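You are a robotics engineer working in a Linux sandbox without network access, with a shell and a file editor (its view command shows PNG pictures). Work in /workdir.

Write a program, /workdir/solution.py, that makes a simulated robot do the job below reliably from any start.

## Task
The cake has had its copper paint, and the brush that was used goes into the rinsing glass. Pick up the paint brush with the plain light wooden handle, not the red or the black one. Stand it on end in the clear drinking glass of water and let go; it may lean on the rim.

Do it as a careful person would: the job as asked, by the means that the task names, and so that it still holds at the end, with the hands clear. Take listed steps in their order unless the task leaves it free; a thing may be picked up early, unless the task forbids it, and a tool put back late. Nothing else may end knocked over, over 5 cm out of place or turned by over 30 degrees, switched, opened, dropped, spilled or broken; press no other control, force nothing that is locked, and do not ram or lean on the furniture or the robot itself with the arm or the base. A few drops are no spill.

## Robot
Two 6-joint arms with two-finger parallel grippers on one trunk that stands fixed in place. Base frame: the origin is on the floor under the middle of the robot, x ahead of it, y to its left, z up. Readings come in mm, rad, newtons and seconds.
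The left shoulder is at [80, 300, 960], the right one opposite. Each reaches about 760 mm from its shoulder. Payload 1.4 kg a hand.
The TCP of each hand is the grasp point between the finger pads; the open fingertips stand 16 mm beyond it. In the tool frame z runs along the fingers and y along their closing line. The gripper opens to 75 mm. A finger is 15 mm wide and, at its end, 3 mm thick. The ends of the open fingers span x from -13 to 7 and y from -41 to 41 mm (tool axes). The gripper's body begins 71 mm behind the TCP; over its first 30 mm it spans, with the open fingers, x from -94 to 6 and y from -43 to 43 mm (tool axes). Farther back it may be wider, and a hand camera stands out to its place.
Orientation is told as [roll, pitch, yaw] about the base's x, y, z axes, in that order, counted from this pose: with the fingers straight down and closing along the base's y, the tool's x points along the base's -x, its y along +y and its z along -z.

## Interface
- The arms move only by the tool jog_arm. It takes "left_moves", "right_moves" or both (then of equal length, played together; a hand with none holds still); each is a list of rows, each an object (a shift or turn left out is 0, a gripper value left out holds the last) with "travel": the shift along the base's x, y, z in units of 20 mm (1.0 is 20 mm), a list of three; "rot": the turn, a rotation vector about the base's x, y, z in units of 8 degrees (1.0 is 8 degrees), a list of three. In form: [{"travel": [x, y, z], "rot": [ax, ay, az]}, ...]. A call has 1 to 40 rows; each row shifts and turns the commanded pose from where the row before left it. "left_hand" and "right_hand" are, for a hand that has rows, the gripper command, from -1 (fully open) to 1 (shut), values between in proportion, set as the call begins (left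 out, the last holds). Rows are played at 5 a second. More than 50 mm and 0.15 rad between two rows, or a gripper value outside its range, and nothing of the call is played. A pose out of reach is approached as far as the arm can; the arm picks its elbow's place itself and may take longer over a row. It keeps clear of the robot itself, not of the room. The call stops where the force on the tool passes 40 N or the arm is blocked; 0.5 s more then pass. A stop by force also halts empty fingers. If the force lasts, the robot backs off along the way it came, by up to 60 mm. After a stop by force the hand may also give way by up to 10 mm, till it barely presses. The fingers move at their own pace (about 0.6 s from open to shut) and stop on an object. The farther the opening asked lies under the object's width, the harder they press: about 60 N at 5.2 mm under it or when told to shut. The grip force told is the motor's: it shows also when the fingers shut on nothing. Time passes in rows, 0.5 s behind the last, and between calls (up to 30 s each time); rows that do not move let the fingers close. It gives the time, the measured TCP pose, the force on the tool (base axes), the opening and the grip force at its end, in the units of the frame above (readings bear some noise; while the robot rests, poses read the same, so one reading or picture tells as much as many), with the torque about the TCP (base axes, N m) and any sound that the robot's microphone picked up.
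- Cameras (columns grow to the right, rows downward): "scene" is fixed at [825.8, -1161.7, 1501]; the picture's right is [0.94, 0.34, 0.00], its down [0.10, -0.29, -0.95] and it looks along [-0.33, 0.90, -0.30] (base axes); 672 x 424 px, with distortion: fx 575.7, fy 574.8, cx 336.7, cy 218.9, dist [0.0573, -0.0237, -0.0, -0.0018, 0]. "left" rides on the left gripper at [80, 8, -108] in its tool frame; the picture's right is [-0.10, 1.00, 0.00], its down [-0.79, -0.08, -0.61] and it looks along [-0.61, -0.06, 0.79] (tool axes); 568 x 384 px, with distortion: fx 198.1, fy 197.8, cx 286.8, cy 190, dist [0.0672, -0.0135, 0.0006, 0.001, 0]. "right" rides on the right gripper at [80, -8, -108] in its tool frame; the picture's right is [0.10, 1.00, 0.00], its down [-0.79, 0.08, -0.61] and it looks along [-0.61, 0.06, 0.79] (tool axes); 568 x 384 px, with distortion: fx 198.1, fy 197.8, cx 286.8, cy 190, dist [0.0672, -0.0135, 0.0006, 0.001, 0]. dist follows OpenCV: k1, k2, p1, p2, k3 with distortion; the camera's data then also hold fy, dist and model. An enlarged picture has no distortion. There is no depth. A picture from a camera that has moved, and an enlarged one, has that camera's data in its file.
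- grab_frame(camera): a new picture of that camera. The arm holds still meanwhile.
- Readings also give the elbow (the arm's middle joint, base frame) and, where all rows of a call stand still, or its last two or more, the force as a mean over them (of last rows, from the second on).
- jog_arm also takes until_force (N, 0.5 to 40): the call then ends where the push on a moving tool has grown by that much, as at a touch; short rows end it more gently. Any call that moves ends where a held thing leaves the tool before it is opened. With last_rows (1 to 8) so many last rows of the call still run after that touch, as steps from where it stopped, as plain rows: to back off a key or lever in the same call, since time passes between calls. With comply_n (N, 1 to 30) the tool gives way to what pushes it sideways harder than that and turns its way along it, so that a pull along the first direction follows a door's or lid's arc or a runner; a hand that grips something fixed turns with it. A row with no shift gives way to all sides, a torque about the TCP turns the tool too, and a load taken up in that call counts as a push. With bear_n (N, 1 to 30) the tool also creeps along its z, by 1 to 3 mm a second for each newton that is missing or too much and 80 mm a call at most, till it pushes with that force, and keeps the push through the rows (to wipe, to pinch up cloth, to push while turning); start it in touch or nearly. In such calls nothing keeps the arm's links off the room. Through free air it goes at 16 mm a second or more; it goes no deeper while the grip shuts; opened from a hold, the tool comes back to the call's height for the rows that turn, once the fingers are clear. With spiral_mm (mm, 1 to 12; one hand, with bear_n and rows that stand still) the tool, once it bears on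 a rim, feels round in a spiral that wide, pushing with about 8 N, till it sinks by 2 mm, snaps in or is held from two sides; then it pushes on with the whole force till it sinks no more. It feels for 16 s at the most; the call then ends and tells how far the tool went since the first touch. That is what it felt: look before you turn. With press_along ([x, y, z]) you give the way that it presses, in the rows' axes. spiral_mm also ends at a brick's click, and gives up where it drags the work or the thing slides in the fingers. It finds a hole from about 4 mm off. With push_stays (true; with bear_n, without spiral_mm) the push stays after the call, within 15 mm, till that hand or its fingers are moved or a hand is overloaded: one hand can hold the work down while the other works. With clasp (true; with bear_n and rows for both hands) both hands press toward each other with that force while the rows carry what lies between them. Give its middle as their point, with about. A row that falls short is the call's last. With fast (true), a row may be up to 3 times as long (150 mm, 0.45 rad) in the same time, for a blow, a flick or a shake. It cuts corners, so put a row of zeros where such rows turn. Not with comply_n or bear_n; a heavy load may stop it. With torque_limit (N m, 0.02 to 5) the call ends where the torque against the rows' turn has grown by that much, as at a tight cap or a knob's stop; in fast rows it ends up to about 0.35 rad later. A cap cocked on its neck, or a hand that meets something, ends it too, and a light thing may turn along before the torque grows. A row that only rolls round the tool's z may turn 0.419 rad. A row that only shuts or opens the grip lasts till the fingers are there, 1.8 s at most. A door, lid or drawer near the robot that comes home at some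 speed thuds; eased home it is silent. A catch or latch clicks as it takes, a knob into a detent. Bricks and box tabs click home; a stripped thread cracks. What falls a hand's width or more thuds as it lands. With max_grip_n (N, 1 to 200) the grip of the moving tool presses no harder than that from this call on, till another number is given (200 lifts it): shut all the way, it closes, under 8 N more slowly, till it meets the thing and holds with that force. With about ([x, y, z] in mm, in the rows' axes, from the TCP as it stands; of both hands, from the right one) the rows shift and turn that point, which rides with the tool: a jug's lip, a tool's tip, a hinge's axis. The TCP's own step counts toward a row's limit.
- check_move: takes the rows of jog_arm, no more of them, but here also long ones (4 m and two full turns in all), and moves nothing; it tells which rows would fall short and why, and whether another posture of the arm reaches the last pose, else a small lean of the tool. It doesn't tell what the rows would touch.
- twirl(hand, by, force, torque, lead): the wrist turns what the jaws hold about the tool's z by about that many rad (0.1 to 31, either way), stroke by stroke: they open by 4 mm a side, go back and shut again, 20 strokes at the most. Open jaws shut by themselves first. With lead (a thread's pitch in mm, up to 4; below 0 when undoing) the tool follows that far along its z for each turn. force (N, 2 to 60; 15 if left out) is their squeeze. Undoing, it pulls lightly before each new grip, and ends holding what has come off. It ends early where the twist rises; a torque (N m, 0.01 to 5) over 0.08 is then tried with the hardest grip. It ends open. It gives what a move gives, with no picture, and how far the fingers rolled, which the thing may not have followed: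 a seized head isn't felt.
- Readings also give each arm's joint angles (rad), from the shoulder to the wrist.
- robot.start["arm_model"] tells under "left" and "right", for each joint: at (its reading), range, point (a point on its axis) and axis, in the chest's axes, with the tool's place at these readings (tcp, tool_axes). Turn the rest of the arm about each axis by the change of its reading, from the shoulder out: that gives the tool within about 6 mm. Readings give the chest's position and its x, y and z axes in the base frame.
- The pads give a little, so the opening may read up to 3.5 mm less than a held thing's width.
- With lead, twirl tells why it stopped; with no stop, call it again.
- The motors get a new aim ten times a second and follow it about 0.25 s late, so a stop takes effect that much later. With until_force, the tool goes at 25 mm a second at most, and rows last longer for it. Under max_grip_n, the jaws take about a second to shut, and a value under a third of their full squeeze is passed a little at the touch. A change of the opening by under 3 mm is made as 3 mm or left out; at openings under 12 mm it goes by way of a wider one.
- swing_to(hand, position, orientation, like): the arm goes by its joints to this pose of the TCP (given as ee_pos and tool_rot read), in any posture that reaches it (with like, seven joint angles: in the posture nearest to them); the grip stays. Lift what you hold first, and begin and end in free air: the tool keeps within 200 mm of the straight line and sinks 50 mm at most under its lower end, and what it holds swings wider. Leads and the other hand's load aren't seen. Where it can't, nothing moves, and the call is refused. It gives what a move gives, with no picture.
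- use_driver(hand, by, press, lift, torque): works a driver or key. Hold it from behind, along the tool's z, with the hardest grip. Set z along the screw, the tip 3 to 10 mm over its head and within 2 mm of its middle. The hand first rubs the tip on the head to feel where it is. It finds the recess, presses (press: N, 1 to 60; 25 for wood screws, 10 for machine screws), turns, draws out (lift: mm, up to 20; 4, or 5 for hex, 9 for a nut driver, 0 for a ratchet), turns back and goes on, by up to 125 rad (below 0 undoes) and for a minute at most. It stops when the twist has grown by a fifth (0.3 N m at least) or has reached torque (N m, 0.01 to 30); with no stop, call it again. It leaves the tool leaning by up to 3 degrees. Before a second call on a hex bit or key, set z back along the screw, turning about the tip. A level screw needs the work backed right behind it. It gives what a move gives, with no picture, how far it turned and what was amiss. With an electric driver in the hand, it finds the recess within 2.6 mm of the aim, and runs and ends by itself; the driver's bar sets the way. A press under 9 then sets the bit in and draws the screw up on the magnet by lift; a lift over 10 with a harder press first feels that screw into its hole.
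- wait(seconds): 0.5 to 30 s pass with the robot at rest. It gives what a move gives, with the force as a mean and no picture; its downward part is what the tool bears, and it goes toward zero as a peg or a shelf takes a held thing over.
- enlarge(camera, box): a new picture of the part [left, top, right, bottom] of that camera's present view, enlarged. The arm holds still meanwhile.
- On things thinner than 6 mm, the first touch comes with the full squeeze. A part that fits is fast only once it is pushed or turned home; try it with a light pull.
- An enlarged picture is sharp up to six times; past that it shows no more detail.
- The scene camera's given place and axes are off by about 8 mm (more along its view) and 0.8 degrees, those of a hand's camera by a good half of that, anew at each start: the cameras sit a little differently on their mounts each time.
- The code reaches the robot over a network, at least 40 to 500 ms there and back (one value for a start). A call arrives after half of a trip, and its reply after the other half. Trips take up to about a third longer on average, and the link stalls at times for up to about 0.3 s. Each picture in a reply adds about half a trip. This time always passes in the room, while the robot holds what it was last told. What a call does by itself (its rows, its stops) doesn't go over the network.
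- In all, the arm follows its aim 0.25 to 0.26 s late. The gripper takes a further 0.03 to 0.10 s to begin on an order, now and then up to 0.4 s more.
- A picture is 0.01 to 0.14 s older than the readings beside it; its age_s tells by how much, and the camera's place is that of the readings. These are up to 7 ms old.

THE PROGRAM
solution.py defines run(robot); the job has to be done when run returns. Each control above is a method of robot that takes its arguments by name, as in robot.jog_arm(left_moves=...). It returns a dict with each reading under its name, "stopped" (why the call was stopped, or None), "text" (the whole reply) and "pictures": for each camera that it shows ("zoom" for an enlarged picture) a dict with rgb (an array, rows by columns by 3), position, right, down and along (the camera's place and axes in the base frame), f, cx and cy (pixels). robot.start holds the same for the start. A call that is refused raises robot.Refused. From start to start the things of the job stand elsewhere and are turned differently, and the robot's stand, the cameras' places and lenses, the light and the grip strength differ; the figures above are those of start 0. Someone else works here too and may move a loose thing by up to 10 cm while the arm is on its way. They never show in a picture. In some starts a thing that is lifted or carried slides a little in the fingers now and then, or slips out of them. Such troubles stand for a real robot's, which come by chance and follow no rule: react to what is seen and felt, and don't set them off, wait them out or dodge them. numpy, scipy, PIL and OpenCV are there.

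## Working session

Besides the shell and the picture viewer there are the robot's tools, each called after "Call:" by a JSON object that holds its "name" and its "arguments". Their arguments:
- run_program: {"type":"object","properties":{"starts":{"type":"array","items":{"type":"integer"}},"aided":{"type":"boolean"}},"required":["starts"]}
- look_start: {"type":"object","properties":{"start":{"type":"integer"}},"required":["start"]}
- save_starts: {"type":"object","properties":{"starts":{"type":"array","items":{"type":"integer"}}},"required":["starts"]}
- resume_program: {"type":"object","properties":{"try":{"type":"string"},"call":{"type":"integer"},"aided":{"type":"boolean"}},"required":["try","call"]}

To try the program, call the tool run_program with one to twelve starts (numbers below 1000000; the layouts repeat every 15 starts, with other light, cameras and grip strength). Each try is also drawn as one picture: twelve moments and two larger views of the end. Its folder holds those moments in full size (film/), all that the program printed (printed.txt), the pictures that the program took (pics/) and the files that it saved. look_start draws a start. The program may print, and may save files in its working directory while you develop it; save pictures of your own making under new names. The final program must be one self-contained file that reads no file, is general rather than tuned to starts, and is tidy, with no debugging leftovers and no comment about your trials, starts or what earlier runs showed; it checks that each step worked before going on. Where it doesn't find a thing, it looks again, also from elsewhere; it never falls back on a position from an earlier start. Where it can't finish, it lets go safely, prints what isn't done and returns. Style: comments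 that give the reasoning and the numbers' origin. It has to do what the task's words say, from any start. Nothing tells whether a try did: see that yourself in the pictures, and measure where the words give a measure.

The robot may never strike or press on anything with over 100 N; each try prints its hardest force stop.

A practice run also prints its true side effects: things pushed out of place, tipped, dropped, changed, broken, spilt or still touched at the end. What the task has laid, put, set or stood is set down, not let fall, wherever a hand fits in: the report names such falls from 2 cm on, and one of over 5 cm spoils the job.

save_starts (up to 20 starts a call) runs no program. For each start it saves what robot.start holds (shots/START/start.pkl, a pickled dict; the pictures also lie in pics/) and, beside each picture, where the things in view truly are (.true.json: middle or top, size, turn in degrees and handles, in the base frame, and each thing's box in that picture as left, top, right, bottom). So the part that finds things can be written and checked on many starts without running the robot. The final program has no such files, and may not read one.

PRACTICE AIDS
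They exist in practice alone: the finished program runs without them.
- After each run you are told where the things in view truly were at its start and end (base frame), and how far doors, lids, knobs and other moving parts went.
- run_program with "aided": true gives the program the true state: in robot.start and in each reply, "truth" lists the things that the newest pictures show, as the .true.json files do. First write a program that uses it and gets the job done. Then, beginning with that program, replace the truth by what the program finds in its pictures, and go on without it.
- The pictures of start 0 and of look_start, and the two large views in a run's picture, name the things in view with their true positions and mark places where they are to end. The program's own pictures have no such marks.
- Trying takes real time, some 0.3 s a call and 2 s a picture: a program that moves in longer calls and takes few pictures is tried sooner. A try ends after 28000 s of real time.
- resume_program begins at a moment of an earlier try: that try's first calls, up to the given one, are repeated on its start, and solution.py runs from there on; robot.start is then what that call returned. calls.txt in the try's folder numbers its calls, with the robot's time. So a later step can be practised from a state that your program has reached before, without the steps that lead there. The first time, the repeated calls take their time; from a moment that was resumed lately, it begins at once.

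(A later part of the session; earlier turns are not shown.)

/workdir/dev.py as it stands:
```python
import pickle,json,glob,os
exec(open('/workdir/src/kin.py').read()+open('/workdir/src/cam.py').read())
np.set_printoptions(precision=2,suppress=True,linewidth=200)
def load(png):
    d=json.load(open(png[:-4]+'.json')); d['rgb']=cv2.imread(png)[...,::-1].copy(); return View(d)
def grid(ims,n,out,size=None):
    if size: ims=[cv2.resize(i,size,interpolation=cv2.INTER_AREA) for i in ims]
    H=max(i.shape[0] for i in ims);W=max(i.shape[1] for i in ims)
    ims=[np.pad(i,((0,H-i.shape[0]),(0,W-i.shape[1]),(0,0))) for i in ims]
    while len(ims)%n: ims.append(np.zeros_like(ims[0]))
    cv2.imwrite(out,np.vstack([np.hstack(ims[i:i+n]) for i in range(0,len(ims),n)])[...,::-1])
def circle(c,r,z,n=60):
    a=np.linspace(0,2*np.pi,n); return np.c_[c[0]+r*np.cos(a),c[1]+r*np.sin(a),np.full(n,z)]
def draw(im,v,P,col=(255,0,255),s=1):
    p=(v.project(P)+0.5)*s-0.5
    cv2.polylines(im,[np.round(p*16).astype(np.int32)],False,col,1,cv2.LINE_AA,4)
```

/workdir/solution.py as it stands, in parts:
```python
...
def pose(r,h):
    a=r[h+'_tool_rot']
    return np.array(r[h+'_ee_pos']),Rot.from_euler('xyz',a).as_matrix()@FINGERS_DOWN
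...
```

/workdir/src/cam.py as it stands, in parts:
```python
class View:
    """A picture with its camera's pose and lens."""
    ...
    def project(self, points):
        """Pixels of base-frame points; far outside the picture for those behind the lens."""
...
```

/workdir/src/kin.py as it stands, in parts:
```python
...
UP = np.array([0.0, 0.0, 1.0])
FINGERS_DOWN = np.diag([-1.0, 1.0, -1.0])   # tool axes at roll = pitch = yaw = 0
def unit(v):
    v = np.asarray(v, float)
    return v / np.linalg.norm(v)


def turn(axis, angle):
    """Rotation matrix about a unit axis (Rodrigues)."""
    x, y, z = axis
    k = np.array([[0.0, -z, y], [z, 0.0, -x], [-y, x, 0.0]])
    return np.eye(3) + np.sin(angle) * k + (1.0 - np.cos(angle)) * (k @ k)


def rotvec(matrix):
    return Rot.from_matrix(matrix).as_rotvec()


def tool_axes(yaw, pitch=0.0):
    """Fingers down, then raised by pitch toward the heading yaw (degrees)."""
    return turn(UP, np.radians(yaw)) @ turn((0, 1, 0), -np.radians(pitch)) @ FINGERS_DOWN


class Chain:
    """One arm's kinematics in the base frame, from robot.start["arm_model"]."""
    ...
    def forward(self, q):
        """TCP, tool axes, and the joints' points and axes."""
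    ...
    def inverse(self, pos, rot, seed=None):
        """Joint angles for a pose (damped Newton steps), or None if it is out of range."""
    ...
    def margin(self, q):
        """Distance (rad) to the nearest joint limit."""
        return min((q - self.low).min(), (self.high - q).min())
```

View /workdir/pics/a.png

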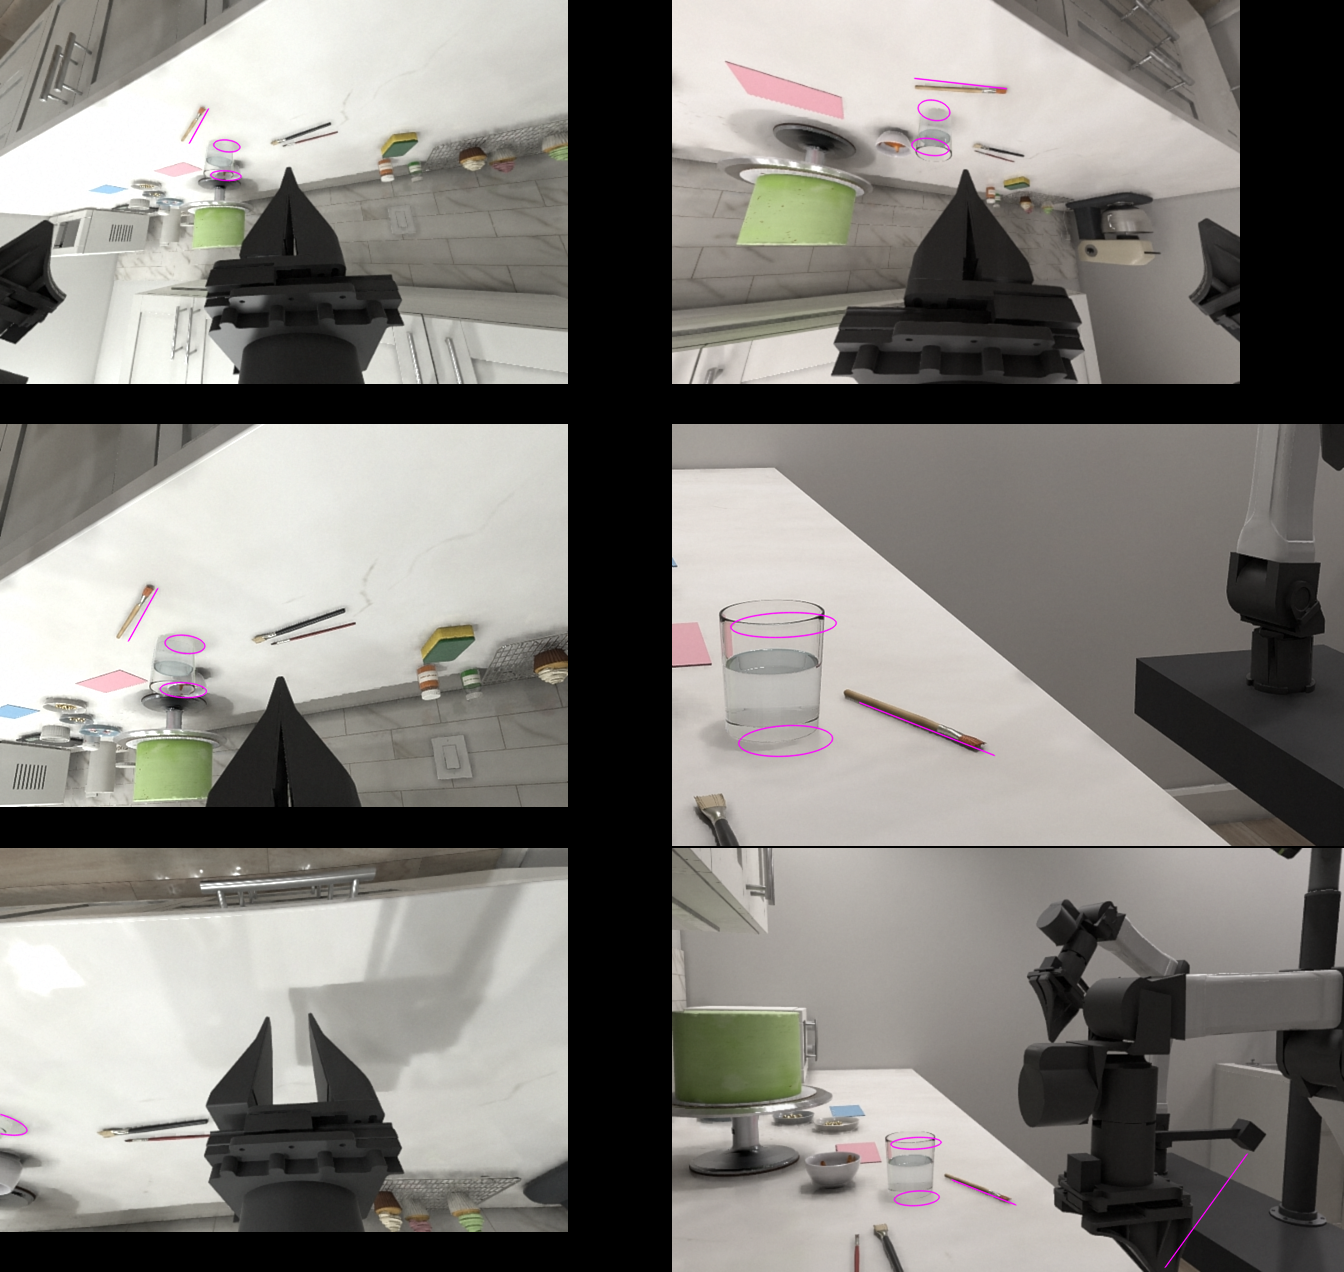

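```bash
cd /workdir; cat > src/arm.py <<'E'


class Stopped(Exception):
    """A move ended before its last row."""


class Arm:
    """Absolute moves on top of jog_arm, whose rows count from the pose last commanded."""

    def __init__(self, robot, hand):
        self.robot, self.hand = robot, hand
        self.side = 1.0 if hand == "left" else -1.0
        self.chain = Chain(robot.start, hand)
        self.base = self.chain.points[0]
        self.read(robot.start)
        self.aim_pos, self.aim_rot = self.pos, self.rot

    def read(self, reply):
        key = self.hand + "_"
        self.pos = np.array(reply[key + "ee_pos"], float)
        self.rot = Rot.from_euler("xyz", reply[key + "tool_rot"]).as_matrix() @ FINGERS_DOWN
        self.q = np.array(reply[key + "joint angles"], float)[self.chain.used]
        self.opening = float(reply[key + "opening"])
        self.force = np.array(reply[key + "contact_force"], float)

    def heading(self, point):
        """Direction (degrees) from this arm's base to a point."""
        return np.degrees(np.arctan2(point[1] - self.base[1], point[0] - self.base[0]))

    def play(self, poses, opening=None):
        """Send the poses as rows; opening in mm, 0 to squeeze."""
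        for first in range(0, len(poses), 40):
            rows = []
            for pos, rot in poses[first:first + 40]:
                rows.append({"travel": ((pos - self.aim_pos) / 20.0).tolist(),
                             "rot": (rotvec(rot @ self.aim_rot.T) / np.radians(8.0)).tolist()})
                self.aim_pos, self.aim_rot = pos, rot
            order = {self.hand + "_moves": rows}
            if opening is not None:
                order[self.hand + "_hand"] = float(1.0 - 2.0 * opening / 75.0)
            reply = self.robot.jog_arm(**order)
            self.read(reply)
            DBG(reply, self)
            if reply["stopped"]:
                # After a stop the commanded pose is put back to where the tool got.
                self.aim_pos, self.aim_rot = self.pos, self.rot
                raise Stopped(reply["stopped"])

    def follow(self, path, speed=24.0, opening=None):
        """Run through closely spaced poses at up to speed mm a row, easing in and out."""
        path = [(self.aim_pos, self.aim_rot)] + list(path)
        # A turn counts as the arc of a point 220 mm out, the length of the hand.
        steps = [max(np.linalg.norm(b[0] - a[0]), 220.0 * np.linalg.norm(rotvec(b[1] @ a[1].T)), 1e-6)
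                 for a, b in zip(path, path[1:])]
        marks = np.r_[0.0, np.cumsum(steps)]
        count = int(np.ceil(marks[-1] / speed)) + 2
        pace = np.minimum(np.minimum(np.arange(1, count + 1), np.arange(count, 0, -1)), 2.0)
        poses = []
        for mark in np.cumsum(pace) / pace.sum() * marks[-1]:
            i = min(max(np.searchsorted(marks, mark), 1), len(steps))
            poses.append(between(path[i - 1], path[i], (mark - marks[i - 1]) / steps[i - 1]))
        self.play(poses, opening)

    def go(self, pos, rot=None, speed=12.0, opening=None):
        """A straight move of the commanded pose."""
        self.follow([(np.array(pos, float), self.aim_rot if rot is None else rot)], speed, opening)

    def shift(self, step, speed=12.0, opening=None):
        self.go(self.aim_pos + step, None, speed, opening)

    def grip(self, opening):
        self.play([(self.aim_pos, self.aim_rot)] * 4, opening)


def between(a, b, part):
    """The pose that lies this part of the way from a to b."""
    rot = Rot.from_rotvec(part * rotvec(b[1] @ a[1].T)).as_matrix() @ a[1]
    return a[0] + part * (b[0] - a[0]), rot
E
cat > src/exp2.py <<'E'
import pickle
np.set_printoptions(precision=1,suppress=True,linewidth=200)
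LOG=[]
def DBG(r,arm):
    print('   ',arm.hand[0],r['t'],arm.pos,'err',arm.pos-arm.aim_pos,np.degrees(rotvec(arm.rot@arm.aim_rot.T)),'F',arm.force,arm.opening,r['stopped'] or '')
TR={}
def truth(r):
    t=r.get('truth')
    if isinstance(t,dict): t=t.get('things',t)
    for x in t or []: TR[x['name']]=x
def zoom(robot,cam,P,tag,pad=45):
    r=robot.grab_frame(camera=cam); truth(r); v=View(r['pictures'][cam]); LOG.append((tag,cam,r['pictures'][cam],r.get('truth')))
    P=np.array(P,float); pts=(P[:,None]+pad*np.r_[np.eye(3),-np.eye(3)][None]).reshape(-1,3)
    px=v.project(pts); lo=np.maximum(px.min(0),0); hi=np.minimum(px.max(0),[v.width,v.height])
    if (hi-lo).min()<10: return
    r=robot.enlarge(camera=cam,box=[int(lo[0]),int(lo[1]),int(hi[0]),int(hi[1])]); LOG.append((tag+'_z',cam,r['pictures']['zoom'],r.get('truth')))
def jpath(arm,pos,rot):
    c=arm.chain; q0=c.inverse(arm.aim_pos,arm.aim_rot,arm.q); q1=c.inverse(np.array(pos,float),rot)
    if q0 is None: q0=arm.q
    return [c.forward(q0+(q1-q0)*t)[:2] for t in np.linspace(0,1,21)[1:-1]]+[(np.array(pos,float),rot)]
def brush():
    c=np.array(TR['wooden paint brush']['centre']); u=unit(np.array(TR['wooden paint brush bristles']['pivot'])-c); return c,u
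def grasp_rot(u,sign,a,b):
    x=sign*u; z=-UP; y=np.cross(z,x)
    return turn(x,np.radians(b))@turn(y,np.radians(a))@np.c_[x,y,z]
def run(robot):
  try: run2(robot)
  finally: pickle.dump(LOG,open('log.pkl','wb'))
def run2(robot):
    A={h:Arm(robot,h) for h in ('left','right')}
    truth(robot.start); print(str(robot.start['truth'])[:300])
    for a in A.values():
        if a.pos[2]<1000: a.go(np.r_[a.pos[:2],1020],speed=24)
        a.follow(jpath(a,(330,a.side*280,1165),tool_axes(-a.side*35,40)),opening=10)
    c,u=brush(); g=np.array(TR['rinsing glass']['centre']); u[2]=0
    for cam in ('left','right','scene'):
        zoom(robot,cam,[c+97*u,c-75*u],'survey_b'); zoom(robot,cam,[g+[0,0,46],g-[0,0,46]],'survey_g',80)
    c,u=brush(); g=np.array(TR['rinsing glass']['centre']); u[2]=0
    best=None
    for h,a in A.items():
        for al in range(-25,26,5):
            for be in range(-25,26,5):
                cost=(be/10)**2+((al-10)/12)**2
                if best and cost>best[0]: continue
                R=grasp_rot(u,1,al,be); p=c-33*u-R@[-3,0,11]
                q=a.chain.inverse(p,R)
                if q is None or a.chain.margin(q)<0.08: continue
                q=a.chain.inverse(p+[0,0,40],R,q)
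                if q is None or a.chain.margin(q)<0.02: continue
                best=(cost,h,al,be,p,R)
    if best is None: print('no direct grasp'); return
    print(best[:5]); _,h,al,be,p,R=best; a=A[h]; o=A['left' if h=='right' else 'right']
    a.follow(jpath(a,p+[0,0,40],R),opening=32)
    zoom(robot,h,[c+97*u,c-75*u],'hover40')
    c2,u2=brush()
    if np.linalg.norm(c2-c)>5: print('moved',c2); return
    a.go(p+[0,0,16])
    zoom(robot,h,[c+97*u,c-75*u],'hover16')
    for w in (None,16):
        if w: a.grip(w)
        for i in range(12):
            z=a.pos[2]; a.play([(a.aim_pos-[0,0,2.0*(k+1)],R) for k in range(2)])
            if a.pos[2]-a.aim_pos[2]>6 and z-a.pos[2]<1.2: break
    zoom(robot,h,[c+97*u,c-75*u],'down')
    a.grip(0)
    Rg=a.rot; pg=a.pos
    a.go(p+[0,0,40])
    zoom(robot,h,[c+97*u,c-75*u],'lifted')
    zoom(robot,'scene',[c+97*u,c-75*u],'lifted')
    c,u=brush(); print('lifted',c,u,'in tool',a.rot.T@(c-a.pos),a.rot.T@u,'nominal',Rg.T@(c2-pg),Rg.T@u2)
    tip=Rg.T@(c2+97*u2-pg)
    hd=a.heading(g); hv=np.array([np.cos(np.radians(hd)),np.sin(np.radians(hd)),0])
    Rp=tool_axes(hd,90-al-20)
    T=np.r_[g[:2],1040]-110*hv
    a.follow(jpath(a,T-Rp@tip,Rp),speed=18)
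    v=g-np.array([230,o.side*330,0]); 
    o.follow(jpath(o,(340,o.side*290,1165),tool_axes(np.degrees(np.arctan2(v[1],v[0])),42)))
    def look(tag):
        for cam in (o.hand,'scene'):
            zoom(robot,cam,[g-[0,0,46],a.pos],tag,65)
        r=robot.grab_frame(camera=h); truth(r); LOG.append((tag,h,r['pictures'][h],r.get('truth')))
        c,u=brush(); g2=np.array(TR['rinsing glass']['centre'])
        print(tag,'tip true',c+97*u,'nominal',a.pos+a.rot@tip,'dir',u*100,'glass',g2,'in tool',a.rot.T@(c-a.pos),TR['wooden paint brush bristles']['now'])
        return c+97*u,g2
    T=np.r_[g[:2],1030]
    a.go(T-Rp@tip)
    t,g=look('above')
    a.shift(np.r_[g[:2]-t[:2],0]-3*hv)
    a.shift(np.array([0,0,975-t[2]]))
    t,g=look('half')
    a.shift(np.r_[g[:2]-t[:2],926-t[2]]-8*hv,speed=6)
    t,g=look('bottom')
    a.grip(30)
    a.shift(-60*hv+[0,0,15])
    t,g=look('released')
    a.follow(jpath(a,(330,a.side*280,1165),tool_axes(-a.side*35,40)))
    t,g=look('end')
E
cat src/kin.py src/cam.py src/arm.py src/exp2.py > solution.py
```

```text
(no output)
```

Call:
{"name": "run_program", "arguments": {"starts": [2], "aided": true}}

```text
start 2: the program ran to its end; ended at 13 s after 17 calls; force stops 0; side effects: brush was dragged, not carried; picture: runs/004_start2/film.png
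truly, at the start (base frame, mm): wooden paint brush middle [396.0, -237.0, 918.0], turned 105.0 degrees; rinsing glass middle [560.0, -170.0, 960.0], turned -90.0 degrees; top tool cabinet drawer middle [552.0, 335.0, 779.0], slid to 0.0 (shut 0.0, open 475.0); wooden paint brush bristles middle [373.0, -155.0, 918.0], turned to 0.3 degrees (shut 0.0, open 55.0); wide black brush middle [614.0, 69.0, 919.0], turned -86.0 degrees; pink icing comb middle [630.0, -400.0, 915.0], turned -90.0 degrees; fine red brush middle [656.0, 78.0, 917.0], turned -93.0 degrees
truly, at the end (base frame, mm): wooden paint brush middle [354.0, -281.0, 918.0], turned 96.0 degrees; rinsing glass middle [560.0, -170.0, 960.0], turned -90.0 degrees; wooden paint brush bristles middle [345.0, -196.0, 918.0], turned to 0.4 degrees (shut 0.0, open 55.0); pink icing comb middle [630.0, -400.0, 915.0], turned -90.0 degrees; small paint bowl middle [678.0, -240.0, 937.0], turned -90.0 degrees; wide black brush bristles middle [620.0, -21.0, 920.0], turned to 0.4 degrees (shut 0.0, open 55.0); wide black brush middle [614.0, 69.0, 919.0], turned -86.0 degrees; fine red brush middle [656.0, 78.0, 917.0], turned -93.0 degrees; top tool cabinet drawer middle [552.0, 335.0, 779.0], slid to 0.0 (shut 0.0, open 475.0)
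truly, parts that move: top tool cabinet drawer slides from 0 (shut) to 475 (open) mm: 0 at the start, 0 to 0 on the way, 0 at the end; wooden paint brush bristles turns from 0 (shut) to 55 (open) degrees: 0.3 at the start, 0.3 to 0.4 on the way, 0.4 at the end; wide black brush bristles turns from 0 (shut) to 55 (open) degrees: 0.4 at the start, 0.4 to 0.4 on the way, 0.4 at the end
[{'name': 'wooden paint brush', 'centre': [396.0, -237.0, 918.0], 'size': [150.0, 9.0, 8.0], 'yaw': 105.0, 'tilt': 0, 'foot_top_z': [913.0, 922.0]}, {'name': 'rinsing glass', 'centre': [560.0, -170.0, 960.0], 'size': [80.0, 78.0, 92.0], 'yaw': -90.0, 'tilt': 0, 'foot_top_z': [914.0, 1006.0]}, {'name
    l 2.9 [ 329.4  279.7 1161.4] err [-0.6 -0.3 -3.6] [0.2 1.  0.4] F [-1.8 -2.2 -4.5] 10.1 
    r 6.0 [ 330.4 -282.4 1162.2] err [ 0.4 -2.4 -2.8] [-0.3  0.5 -0.5] F [-0.9 -0.8 -1.6] 10.4 
(0.0, 'right', 10, 0, array([ 404.6, -267.8,  929.4]))
    r 13.1 [ 404.9 -268.3  973. ] err [ 0.3 -0.5  3.6] [ 0.1 -0.6  0.1] F [-4.   0.3 -0.2] 32.3 
moved [ 355. -280.  918.]
```

View /workdir/runs/004_start2/film.png

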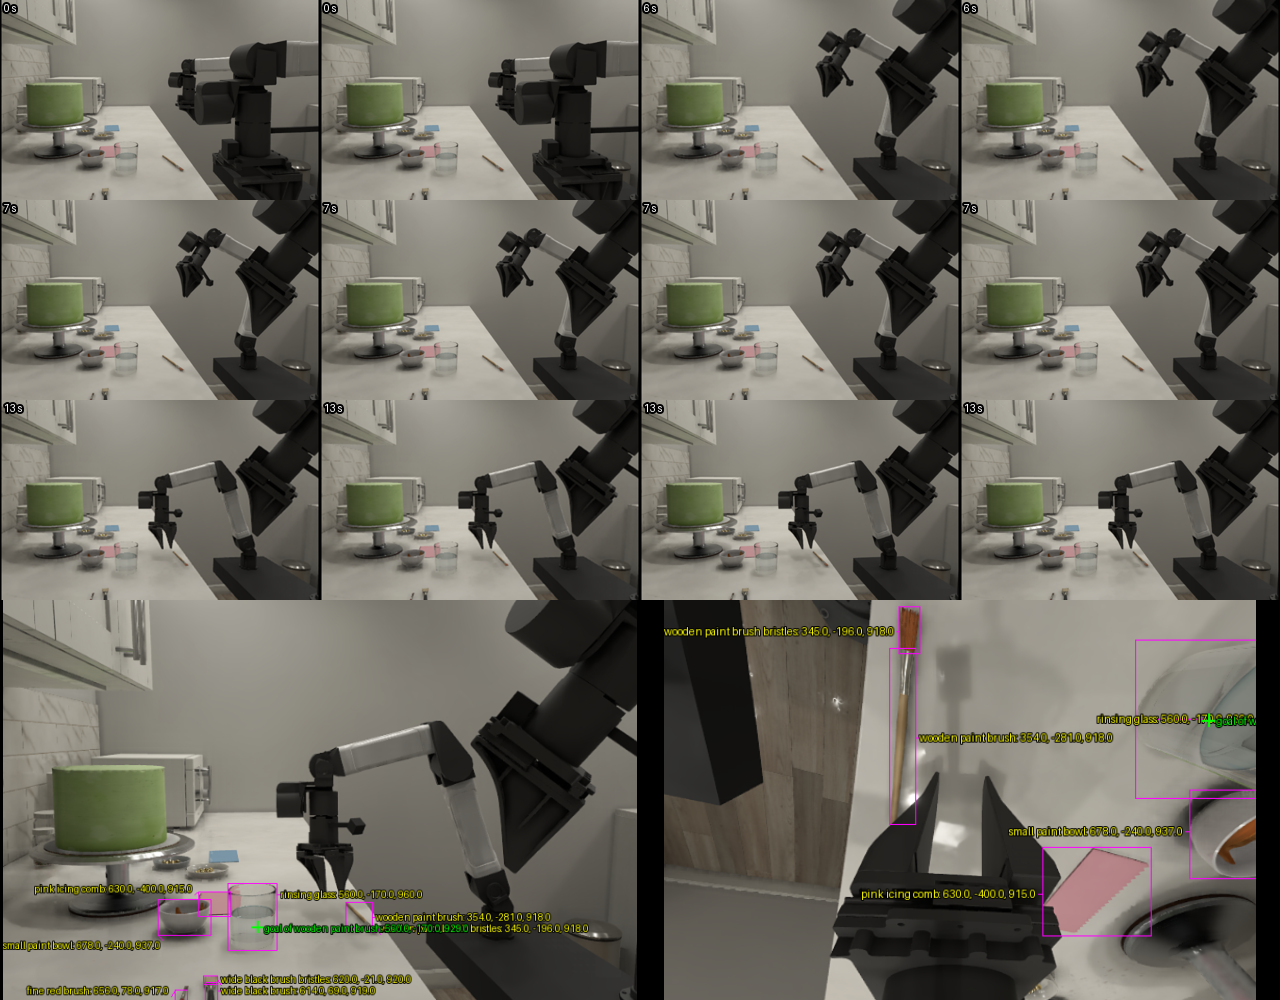

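```bash
cd /workdir; cat runs/004_start2/calls.txt | cut -c1-160; cat > t3.py <<'E'
from dev import *
exec(open('src/arm.py').read())
L=pickle.load(open('runs/004_start2/log.pkl','rb'))
for tag,cam,p,t in L: print(tag,cam,[ (x['centre'],x['yaw']) for x in t if x['name']=='wooden paint brush'])
d=pickle.load(open('shots/2/start.pkl','rb')); c=Chain(d,'right')
u=np.array([np.cos(np.radians(105)),np.sin(np.radians(105)),0]);x=u; z=-UP; y=np.cross(z,x); R=turn(y,np.radians(10))@np.c_[x,y,z]
q0=c.inverse(np.array([330,-280,1165.]),tool_axes(35,40)); q1=c.inverse(np.array([404.6,-267.8,969.4]),R)
print(np.array([c.forward(q0+(q1-q0)*t)[0] for t in np.linspace(0,1,6)]))
grid([p['rgb'] for tag,cam,p,t in L if tag.endswith('_z')][:6],3,'pics/a.png',(568,384))
E
python3 t3.py
```

```text
1 2.9 s jog_arm
2 6.0 s jog_arm
3 6.1 s grab_frame
4 6.2 s enlarge
5 6.2 s grab_frame
6 6.3 s enlarge
7 6.4 s grab_frame
8 6.5 s enlarge
9 6.6 s grab_frame
10 6.6 s enlarge
11 6.7 s grab_frame
12 6.8 s enlarge
13 6.9 s grab_frame
14 7.0 s enlarge
15 13.1 s jog_arm
16 13.1 s grab_frame
17 13.2 s enlarge
survey_b left [([396.0, -237.0, 918.0], 105.0)]
survey_b_z left [([396.0, -237.0, 918.0], 105.0)]
survey_g left [([396.0, -237.0, 918.0], 105.0)]
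survey_g_z left [([396.0, -237.0, 918.0], 105.0)]
survey_b right [([396.0, -237.0, 918.0], 105.0)]
survey_b_z right [([396.0, -237.0, 918.0], 105.0)]
survey_g right [([396.0, -237.0, 918.0], 105.0)]
survey_g_z right [([396.0, -237.0, 918.0], 105.0)]
survey_b scene [([396.0, -237.0, 918.0], 105.0)]
survey_b_z scene [([396.0, -237.0, 918.0], 105.0)]
survey_g scene [([396.0, -237.0, 918.0], 105.0)]
survey_g_z scene [([396.0, -237.0, 918.0], 105.0)]
hover40 right [([355.0, -280.0, 918.0], 96.0)]
hover40_z right [([355.0, -281.0, 918.0], 96.0)]
[[ 329.96 -279.99 1164.88]
 [ 344.95 -276.95 1128.22]
 [ 360.19 -272.3  1092.19]
 [ 376.11 -268.03 1054.77]
 [ 391.64 -266.04 1014.14]
 [ 404.56 -267.8   969.41]]
```

View /workdir/pics/a.png

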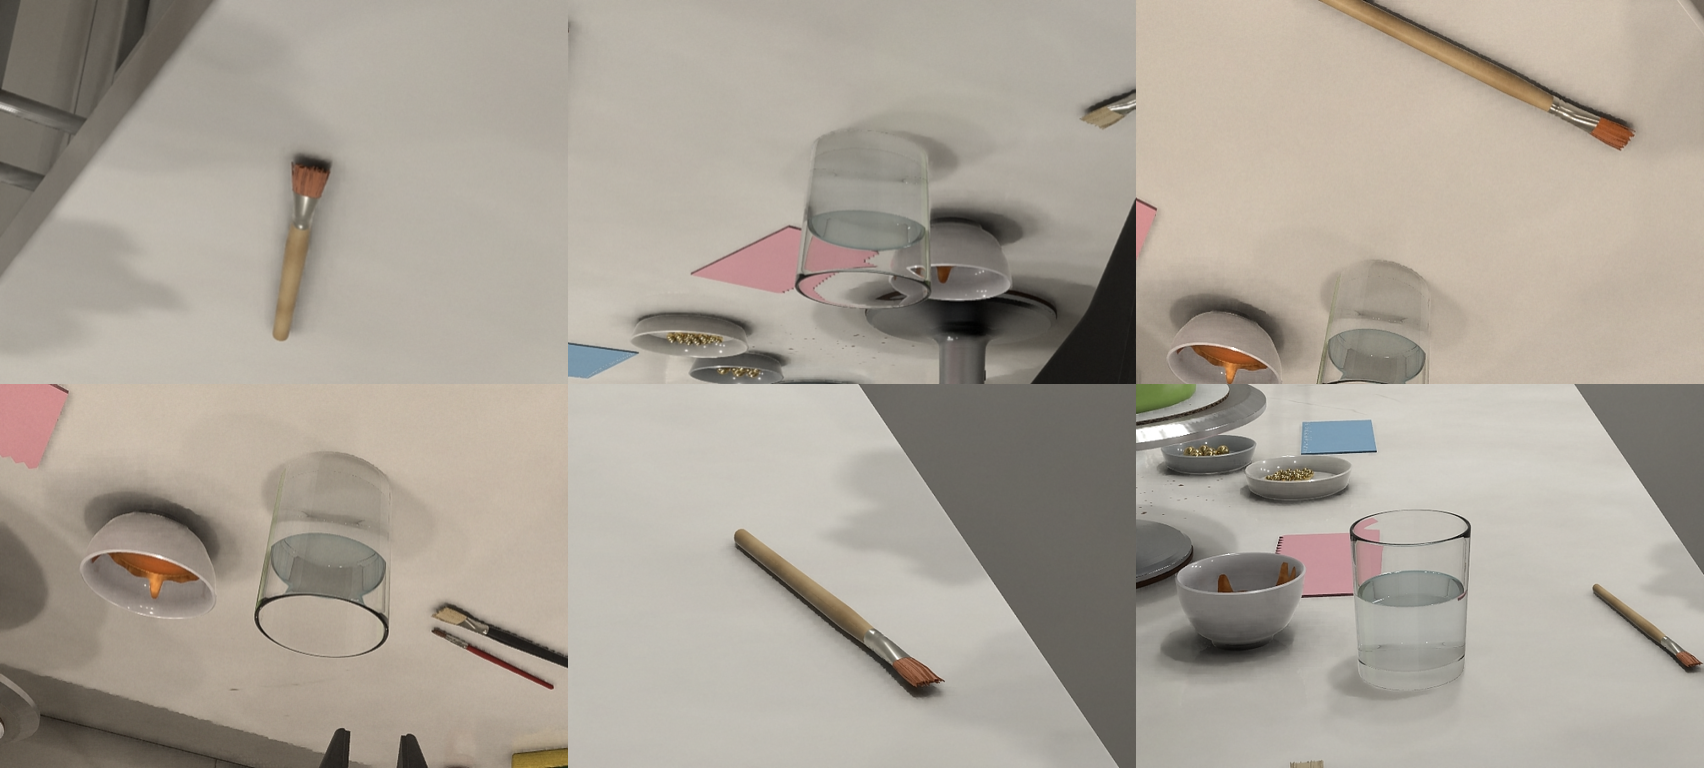

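```bash
cd /workdir; cat > src/head.py <<'E'
import cv2
import numpy as np
from scipy.ndimage import gaussian_filter1d, uniform_filter1d
from scipy.optimize import least_squares
from scipy.spatial.transform import Rotation as Rot

# Sizes of the room's things, in mm.
COUNTER = 914.0          # a standard 36 inch worktop; the fingertips feel for it before a grip
GLASS_R = 40.0           # the tumbler's outer radius at the rim
RIM = COUNTER + 92.0
GLASS_FLOOR = COUNTER + 10.0
BRUSH_R = 4.0
BRUSH_LEN = 172.0        # bristle tip to the end of the handle
LYING = COUNTER + BRUSH_R

UP = np.array([0.0, 0.0, 1.0])
FINGERS_DOWN = np.diag([-1.0, 1.0, -1.0])   # tool axes at roll = pitch = yaw = 0
E
cat > src/kin.py <<'E'


# ---------------------------------------------------------------- geometry

def unit(v):
    v = np.asarray(v, float)
    return v / np.linalg.norm(v, axis=-1, keepdims=True)


def level(heading):
    """The level unit vector of a heading in degrees."""
    return np.array([np.cos(np.radians(heading)), np.sin(np.radians(heading)), 0.0])


def bearing(v):
    return np.degrees(np.arctan2(v[1], v[0]))


def turn(axis, degrees):
    """Rotation matrix about a unit axis; a stack of them for an array of angles."""
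    return Rot.from_rotvec(np.multiply.outer(np.radians(degrees), axis)).as_matrix()


def rotvec(matrix):
    return Rot.from_matrix(matrix).as_rotvec()


def tool_axes(heading, pitch):
    """Fingers down, then raised by pitch toward the heading (degrees)."""
    return turn(UP, heading) @ turn((0, 1, 0), -pitch) @ FINGERS_DOWN


def between(a, b, part):
    """The pose that lies this part of the way from pose a to pose b."""
    rot = Rot.from_rotvec(part * rotvec(b[1] @ a[1].T)).as_matrix() @ a[1]
    return a[0] + part * (b[0] - a[0]), rot


class Chain:
    """One arm's kinematics, from robot.start["arm_model"].

    The arm is a turntable, three parallel hinges and a wrist whose two axes cross,
    so each pose has one elbow-up posture, and that comes in closed form.
    """

    def __init__(self, start, hand):
        model = start["arm_model"][hand]
        origin = np.array(start["chest position"], float)
        chest = np.array(start["chest axes"], float).T
        self.used = [i for i, axis in enumerate(model["axis"]) if np.linalg.norm(axis) > 0.5]
        self.low, self.high = np.array(model["range"])[self.used].T
        self.at = np.array(model["at"])[self.used]
        self.points = origin + np.array(model["point"])[self.used] @ chest.T
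        self.axes = unit(np.array(model["axis"])[self.used] @ chest.T)
        self.tcp = origin + chest @ model["tcp"]
        self.tool = Rot.from_matrix(chest @ np.array(model["tool_axes"]).T).as_matrix()

        self.base = self.points[0]
        wrist = self.points[5] + self.axes[5] * ((self.points[4] - self.points[5]) @ self.axes[5])
        self.wrist = self.tool.T @ (wrist - self.tcp)
        out = level(bearing(wrist - self.base))
        # In the arm's upright plane a point is written as reach + i * height.
        flat = [complex((p - self.base) @ out, (p - self.base)[2]) for p in (*self.points[1:4], wrist)]
        self.shoulder, self.links = flat[0], np.diff(flat)
        side = np.cross(UP, out)
        self.signs = np.sign([self.axes[0] @ UP, *(self.axes[1:4] @ side),
                              np.cross(self.axes[4], self.tool[:, 2]) @ side,
                              self.axes[5] @ self.tool[:, 2]])
        self.zero = self.at - self.signs * self.angles(self.tcp, self.tool)

    def angles(self, pos, rot):
        """The six joints' geometric angles for poses (stacks allowed); NaN beyond the reach."""
        x, z = rot[..., 0], rot[..., 2]
        wrist = pos + rot @ self.wrist - self.base
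        out = unit(wrist * (1.0, 1.0, 0.0))
        side = np.cross(UP, out)
        upper, fore, last = np.abs(self.links)
        pitch = np.arctan2(z[..., 2], np.sum(z * out, -1))
        span = np.sum(wrist * out, -1) + 1j * wrist[..., 2] - last * np.exp(1j * pitch) - self.shoulder
        with np.errstate(invalid="ignore"):
            bend = np.arccos((np.abs(span) ** 2 - upper ** 2 - fore ** 2) / (2 * upper * fore))
        lift = np.angle(span) + np.arctan2(fore * np.sin(bend), upper + fore * np.cos(bend))
        belly = unit(np.cross(side, z))   # where the tool's x points with the wrist unrolled
        roll = np.arctan2(np.sum(np.cross(belly, x) * z, -1), np.sum(belly * x, -1))
        return np.stack([np.arctan2(out[..., 1], out[..., 0]), -lift, bend, lift - bend - pitch,
                         np.arcsin(np.clip(np.sum(z * side, -1), -1, 1)), roll], -1)

    def inverse(self, pos, rot):
        return self.zero + self.signs * self.angles(pos, rot)

    def margin(self, pos, rot):
        """Distance (rad) of the poses from the nearest joint limit; below 0 when out of reach."""
        q = self.inverse(pos, rot)
        return np.nan_to_num(np.minimum(q - self.low, self.high - q).min(-1), nan=-9.0)

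    def forward(self, q):
        """TCP and tool axes for a stack of postures."""
        pos, rot = self.tcp, self.tool
        for point, axis, angle in zip(self.points[::-1], self.axes[::-1], (q - self.at).T[::-1]):
            step = turn(axis, np.degrees(angle))
            pos, rot = point + np.einsum("...ij,...j->...i", step, pos - point), step @ rot
        return pos, rot
E
sed -i "s#exec(open('/workdir/src/kin.py').read()#exec(open('/workdir/src/head.py').read()+open('/workdir/src/kin.py').read()#" dev.py
cat > t1.py <<'E'
from dev import *
rng=np.random.default_rng(0)
for s in (0,1):
  d=pickle.load(open(f'shots/{s}/start.pkl','rb'))
  for h in ('left','right'):
    c=Chain(d,h); q=c.low+(c.high-c.low)*rng.random((2000,6)); q[:,0]*=.5
    p,R=c.forward(q); w=p+R@c.wrist-c.base
    q2=c.inverse(p,R); ok=(np.abs(q2-q).max(1)<0.2)
    p2,R2=c.forward(q2[ok])
    print(h,c.signs,c.zero,np.abs(c.links),c.wrist,ok.mean(),np.percentile(np.linalg.norm(p2-p[ok],axis=1),[50,99]),np.percentile(np.abs(q2-q)[ok].max(1),[50,99]))
E
python3 t1.py
```

```text
left [-1.  1.  1.  1.  1. -1.] [-0.    1.57  0.24 -0.24  1.57 -0.  ] [264.02 252.21  74.02] [ -43.95   -0.06 -166.23] 0.7275 [0.04 0.07] [0.   0.13]
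right [ 1.  1.  1.  1. -1.  1.] [ 0.    1.57  0.24 -0.24  1.57  0.  ] [263.98 252.28  74.03] [ -43.97    0.01 -166.35] 0.7405 [0.11 0.19] [0.   0.11]
left [-1.  1.  1.  1.  1. -1.] [-0.    1.57  0.24 -0.24  1.57 -0.  ] [264.04 252.32  74.  ] [ -44.09    0.04 -166.31] 0.7335 [0.02 0.03] [0.   0.13]
right [ 1.  1.  1.  1. -1.  1.] [-0.    1.57  0.24 -0.24  1.57 -0.  ] [263.99 252.29  74.01] [ -44.      0.02 -166.26] 0.733 [0.07 0.13] [0.   0.14]
```

```bash
cd /workdir; cat > src/plan.py <<'E'


# ---------------------------------------------------------------- planning

# A brush is its bristle tip and the unit vector from there up the handle.
Brush = namedtuple("Brush", "tip axis")
# A grip: the TCP's pose, its distance from the tip, and whether it can stand the brush up.
Grasp = namedtuple("Grasp", "cost arm pos rot station direct")

PINCH = np.array([-3.0, 0.0, 11.0])   # tool frame: mid-finger, a handle's radius from the tips
PICK_OPENING = 32.0                   # leaves 12 mm a side round the handle
HOVER = 45.0                          # the close look is taken from this far back along the fingers
LEAN = 18.0                           # degrees; brings the handle within about 12 mm of the rim
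ENTRY = RIM + 25.0                    # height of the bristle tip before it goes in


def brush_points(brush, count=12):
    return brush.tip + np.outer(np.linspace(0.0, BRUSH_LEN, count), brush.axis)


def into_tool(brush, pos, rot):
    return Brush(rot.T @ (brush.tip - pos), rot.T @ brush.axis)


def from_tool(held, pos, rot):
    return Brush(pos + rot @ held.tip, rot @ held.axis)


def hand_outline(opening):
    """Points round the fingers, the body, the motor and the camera (tool frame)."""
    half = opening / 2
    # Cross-sections as z, least x, most x, half width: the data sheet's spans, and the
    # fingers' taper as the cameras show it.
    cuts = np.array([(16, -13, 7, half + 3), (-10, -25, 7, half + 10), (-40, -60, 7, half + 26),
                     (-70, -94, 7, max(half + 30, 55)), (-100, -94, 7, 55), (-140, -75, -11, 32)])
    points = [(x, y, z) for x in (72, 104) for y in (-22, 0, 22) for z in (-102, -134)]
    for z in (16, 3, -10, -25, -40, -55, -70, -100, -140):
        back, front, wide = (np.interp(-z, -cuts[:, 0], cuts[:, i]) for i in (1, 2, 3))
        points += [(x, y, z) for x in np.linspace(back, front, 3) for y in (-wide, 0, wide)]
    return np.array(points, float)


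def placed(points, pos, rot):
    """Tool-frame points in the base frame, for one pose or a stack of them."""
    return pos[..., None, :] + np.einsum("...ij,kj->...ki", rot, points)


def gap_to(points, obstacles):
    """Least distance of the points from upright cylinders given as (x, y, radius, top)."""
    gaps = []
    for x, y, radius, top in obstacles:
        aside = np.hypot(points[..., 0] - x, points[..., 1] - y) - radius
        above = points[..., 2] - top
        gaps.append(np.where(above > 0, np.hypot(np.maximum(aside, 0), above), aside).min(-1))
    return np.min(gaps, 0)


def shortfall(value, wanted, scale):
    """A cost that is zero once the value is as large as wanted."""
    return (np.maximum(wanted - value, 0.0) / scale) ** 2


def tip_in_glass(glass, axis, z):
    """Where the tip belongs at height z: 6 mm to the lean's side at the rim, 6 mm off it below."""
    side = unit(axis * (1.0, 1.0, 0.0))
    return np.r_[glass[:2], z] + side * np.interp(z, (GLASS_FLOOR, RIM), (-6.0, 6.0))


def plan_stand(arm, held, glass):
    """Cost and tool axes for standing the held brush in the glass.

    The fingers point away from the arm's base, with the camera under them. The brush had
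    best lean away from the hand, which can then draw back without meeting it; a glass at
    the end of the reach calls for another side.
    """
    heading = bearing(glass - arm.chain.base)
    across = unit(np.cross(held.axis, np.cross((0.0, 1.0, 0.0), held.axis)))
    inside = np.c_[held.axis, across, np.cross(held.axis, across)]
    outline = hand_outline(PICK_OPENING)
    best = (np.inf, None)
    for toward, swerve in product(range(-135, 181, 45), (0, -15, 15)):
        axis = np.cos(np.radians(LEAN)) * UP + np.sin(np.radians(LEAN)) * level(heading + toward)
        side = unit(np.cross(axis, np.cross(level(heading + swerve + 90), axis)))
        rot = np.c_[axis, side, np.cross(axis, side)] @ inside.T
        stops = np.array([tip_in_glass(glass, axis, z) for z in (ENTRY, GLASS_FLOOR)]) - rot @ held.tip
        margin = arm.chain.margin(stops + 15.0 * level(heading), np.array([rot, rot])).min()
        hand = placed(outline, stops[1], rot)
        gap = min(gap_to(hand, [(*glass[:2], GLASS_R, RIM)]), hand[:, 2].min() - COUNTER)
        if margin > 0.05 and gap > 12.0:
            cost = (shortfall(gap, 35.0, 12.0) + shortfall(margin, 0.4, 0.4) + 0.5 * abs(toward) / 180
                    + (swerve / 30) ** 2 + shortfall(-abs(heading), -35.0, 15.0))
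            best = min(best, (cost, rot), key=lambda option: option[0])
    return best


def grasp_options(arm, brush, obstacles, slants, rolls, stations, flip):
    """Reachable grips across the handle as (cost, pos, rot, slant, station).

    Straight down the hand reaches only 430 mm, so it may slant along the handle and roll
    round it. Roll is the worse: it lifts one fingertip off the counter.
    """
    x = brush.axis * (1.0 if flip else -1.0)
    upright = np.c_[x, np.cross(-UP, x), -UP]
    slant, roll, station = (g.ravel() for g in np.meshgrid(slants, rolls, stations))
    rot = turn(x, roll) @ turn(upright[:, 1], slant) @ upright
    pos = brush.tip + np.outer(station, brush.axis) - rot @ PINCH
    margin = np.minimum(arm.chain.margin(pos + 12.0 * UP, rot),
                        arm.chain.margin(pos - HOVER * rot[:, :, 2], rot))
    keep = margin > 0.06
    slant, roll, station, rot, pos, margin = (a[keep] for a in (slant, roll, station, rot, pos, margin))
    hand = placed(hand_outline(PICK_OPENING), pos, rot)
    gap = gap_to(hand, obstacles)
    body = hand[:, hand_outline(PICK_OPENING)[:, 2] < -30, 2].min(-1) - COUNTER
    cost = ((roll / 10.0) ** 2 + (slant / 25.0) ** 2 + shortfall(margin, 0.25, 0.15)
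            + shortfall(gap, 30.0, 10.0) + shortfall(body, 30.0, 10.0))
    return [option for option, fits in zip(zip(cost, pos, rot, slant, station), (gap > 5) & (body > 12))
            if fits]


def direct_grasp(arms, brush, glass, obstacles, stand_costs, coarse=False):
    """The best grip from which the brush can be stood up, or None.

    The bristles must point to the camera's side of the hand, which is the lower side once
    the fingers are level, and the grip must be 116 mm or more from the tip to stay over the rim.
    """
    best = None
    for arm in arms:
        grid = ((0, 10), (0,), (138,)) if coarse else (range(-20, 26, 5), range(-25, 26, 5), (116, 127, 138))
        for cost, pos, rot, slant, station in grasp_options(arm, brush, obstacles, *grid, flip=False):
            cost += ((138 - station) / 25.0) ** 2
            if best is None or cost < best.cost:
                key = (arm.hand, slant, station)
                if key not in stand_costs:
                    stand_costs[key] = plan_stand(arm, into_tool(brush, pos, rot), glass)[0]
                cost += stand_costs[key]
                if cost < (best.cost if best else np.inf):
                    best = Grasp(cost, arm, pos, rot, station, True)
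    return best


def plan_grasp(arms, brush, glass, obstacles, detour):
    """The best grip, counting a set-down and second grip as costing detour; or None."""
    options = [direct_grasp(arms, brush, glass, obstacles, {})]
    for arm, flip in product(arms, (False, True)):
        for cost, pos, rot, _, station in grasp_options(arm, brush, obstacles, range(-40, 31, 5),
                                                        range(-35, 36, 5), range(60, 151, 15), flip):
            cost += detour + ((station - 95) / 50.0) ** 2
            options.append(Grasp(cost, arm, pos, rot, station, False))
    return min(filter(None, options), key=lambda grasp: grasp.cost, default=None)


def plan_set_down(arms, grasp, brush, glass, obstacles, room):
    """A pose that lays the gripped brush where a direct grip is easy, or None.

    room(points) tells how far the points are from anything but bare counter.
    """
    held = into_tool(brush, grasp.pos, grasp.rot)
    middle = brush.tip + BRUSH_LEN / 2 * brush.axis
    outline = hand_outline(PICK_OPENING)
    stand_costs, best = {}, (np.inf, None)
    moves = product(range(-160, 161, 20), range(-160, 161, 20), range(-150, 151, 15))
    for effort, dx, dy, angle in sorted((np.hypot(dx, dy) / 120 + abs(angle) / 120, dx, dy, angle)
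                                        for dx, dy, angle in moves):
        if effort > best[0]:
            break
        spin = turn(UP, angle)
        pos, rot = middle + (dx, dy, 0.0) + spin @ (grasp.pos - middle), spin @ grasp.rot
        if grasp.arm.chain.margin(pos - HOVER * rot[:, 2], rot) < 0.08 or grasp.arm.chain.margin(pos, rot) < 0.08:
            continue
        laid = from_tool(held, pos, rot)
        gap = min(room(brush_points(laid)), gap_to(brush_points(laid), obstacles) - 20.0,
                  gap_to(placed(outline, pos, rot), obstacles))
        again = gap > 15.0 and direct_grasp(arms, laid, glass, obstacles, stand_costs, coarse=True)
        if again:
            cost = effort + again.cost + shortfall(gap, 50.0, 25.0)
            best = min(best, (cost, (pos, rot)), key=lambda option: option[0])
    return best[1]


def plan_route(arm, goal, obstacles, held=None):
    """Poses from where the arm is to the goal, by its joints, clear of obstacles and counter.

    The variants arch the path by drawing the shoulder back, and swing early or late.
    """
    chain = arm.chain
    start = chain.inverse(arm.aim_pos, arm.aim_rot) if chain.margin(arm.aim_pos, arm.aim_rot) > 0 else arm.q
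    end = chain.inverse(*goal)
    points = hand_outline(PICK_OPENING)
    if held:
        points = np.vstack([points, brush_points(held)])
    t = np.linspace(0.0, 1.0, 25)[:, None]
    best = (np.inf, None)
    for arch, swing, roll in product((0.0, 0.12, 0.25, 0.4), (1.0, 0.5, 2.0), (1.0, 0.5, 2.0)):
        timing = np.array([swing, 1.0, 1.0, 1.0, roll, roll])
        pace = np.where(timing < 1, 1 - (1 - t) ** (1 / timing), t ** timing)
        q = start + (end - start) * pace
        q[:, 1] -= chain.signs[1] * arch * np.sin(np.pi * t[:, 0])
        pos, rot = chain.forward(np.clip(q, chain.low, chain.high))
        swept = placed(points, pos, rot)
        gap, height = gap_to(swept, obstacles), swept[..., 2].min(-1) - COUNTER
        cost = (shortfall(gap.min(), min(45.0, gap[0], gap[-1]), 8.0) + 3.0 * arch
                + shortfall(height.min(), min(30.0, height[0], height[-1]), 4.0)
                + 0.2 * (swing != 1) + 0.2 * (roll != 1))
        if held:   # stay over the counter, so that a brush that slips out doesn't reach the floor
            ahead = swept[:, -12:, 0].mean(-1)
            cost += shortfall(ahead.min(), min(ahead[0], ahead[-1]), 25.0)
        if cost < best[0]:
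            best = (cost, list(zip(pos[1:-1], rot[1:-1])) + [goal])
    return best[1]
E
sed -i '1i from collections import namedtuple\nfrom itertools import product\n' src/head.py
python3 - <<'E'
s=open('/workdir/src/arm.py').read()
s=s[:s.index('\n\ndef between')]
s=s.replace('''        self.base = self.chain.points[0]\n''','')
a=s.index('    def heading'); b=s.index('    def play'); s=s[:a]+s[b:]
open('/workdir/src/arm.py','w').write(s)
E
cat >> dev.py <<'E'
exec(open('/workdir/src/plan.py').read()+open('/workdir/src/arm.py').read())
class FakeRobot:
    def __init__(s,n): s.start=pickle.load(open(f'/workdir/shots/{n}/start.pkl','rb'))
def true_start(n):
    T={t['name']:t for t in json.load(open(f'/workdir/shots/{n}/pics/000_scene.true.json'))['things']}
    b=T['wooden paint brush']; u=level(b['yaw']); return Brush(np.array(b['centre'])+97*u,-u),np.array(T['rinsing glass']['centre'])
E
cat > t4.py <<'E'
from dev import *
import time
def desc(g,b):
    h=into_tool(b,g.pos,g.rot); return f"{g.arm.hand} cost {g.cost:.2f} direct {g.direct} st {g.station} slant {np.degrees(np.arcsin(-h.axis[2])):.0f} sgn {-h.axis[0]:.1f} roll {np.degrees(np.arcsin(g.rot[2,1])):.0f}"
for s in range(15):
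    r=FakeRobot(s); arms=[Arm(r,h) for h in ('left','right')]; b,g=true_start(s); obs=[(*g[:2],40,RIM)]
    t=time.time(); G=plan_grasp(arms,b,g,obs,4.0); print(s,desc(G,b),f'{time.time()-t:.2f}s',end=' ')
    if not G.direct:
        edge=355 if s in (1,3,7,10) else 305
        p=plan_set_down(arms,G,b,g,obs,lambda P:P[:,0].min()-edge); b2=from_tool(into_tool(b,G.pos,G.rot),*p)
        print('\n    ->',b.tip+97*b.axis,bearing(-b.axis).round(),b2.tip+97*b2.axis,bearing(-b2.axis).round(),f'{time.time()-t:.2f}s',end=' '); b=b2; G=plan_grasp(arms,b,g,obs,4.0); print(desc(G,b),end=' ')
    held=into_tool(b,G.pos,G.rot); c,R=plan_stand(G.arm,held,g); ax=R@held.axis
    print('| stand',round(c,2),'toward',(bearing(ax)-bearing(g-G.arm.chain.base)).round(),'pitch',np.degrees(np.arccos(-R[2,2])).round())
E
python3 t4.py
```

```text
0 right cost 0.36 direct True st 138 slant -15 sgn 1.0 roll -0 0.13s | stand 0.0 toward 0.0 pitch 87.0
1 right cost 2.61 direct True st 138 slant -10 sgn 1.0 roll 10 0.11s | stand 0.0 toward -0.0 pitch 82.0
2 right cost 0.12 direct True st 138 slant -5 sgn 1.0 roll 0 0.11s | stand 0.0 toward -0.0 pitch 77.0
3 right cost 0.87 direct True st 138 slant -20 sgn 0.9 roll 0 0.19s | stand 0.23 toward 0.0 pitch 92.0
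4 right cost 0.87 direct True st 138 slant -20 sgn 0.9 roll -0 0.19s | stand 0.23 toward 0.0 pitch 92.0
5 right cost 0.43 direct True st 138 slant -15 sgn 1.0 roll 0 0.12s | stand 0.0 toward 0.0 pitch 87.0
6 left cost 3.24 direct True st 138 slant -20 sgn 0.9 roll 15 0.11s | stand 0.35 toward 0.0 pitch 92.0
7 right cost 1.29 direct True st 138 slant -0 sgn 1.0 roll -10 0.13s | stand 0.29 toward -90.0 pitch 90.0
8 left cost 0.25 direct True st 138 slant -0 sgn 1.0 roll -5 0.09s | stand 0.0 toward 0.0 pitch 72.0
9 right cost 0.93 direct True st 138 slant -20 sgn 0.9 roll -0 0.09s | stand 0.23 toward 0.0 pitch 92.0
10 left cost 4.17 direct False st 90 slant 10 sgn -1.0 roll 0 0.03s 
    -> [433. 154. 918.] 5.0 [443.   165.92 918.  ] -85.0 0.47s left cost 0.25 direct True st 138 slant 0 sgn 1.0 roll -5 | stand 0.0 toward -0.0 pitch 72.0
11 left cost 4.24 direct False st 105 slant 10 sgn -1.0 roll 0 0.02s 
    -> [488. 211. 918.] -24.0 [494.11 236.8  918.  ] -69.0 0.55s left cost 0.34 direct True st 138 slant 10 sgn 1.0 roll 0 | stand 0.12 toward -45.0 pitch 67.0
12 right cost 0.01 direct True st 138 slant -0 sgn 1.0 roll 0 0.08s | stand 0.0 toward 0.0 pitch 72.0
13 left cost 0.60 direct True st 138 slant -10 sgn 1.0 roll 5 0.09s | stand 0.0 toward 0.0 pitch 82.0
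14 right cost 1.00 direct True st 138 slant 15 sgn 1.0 roll 5 0.22s | stand 0.38 toward -135.0 pitch 88.0
```

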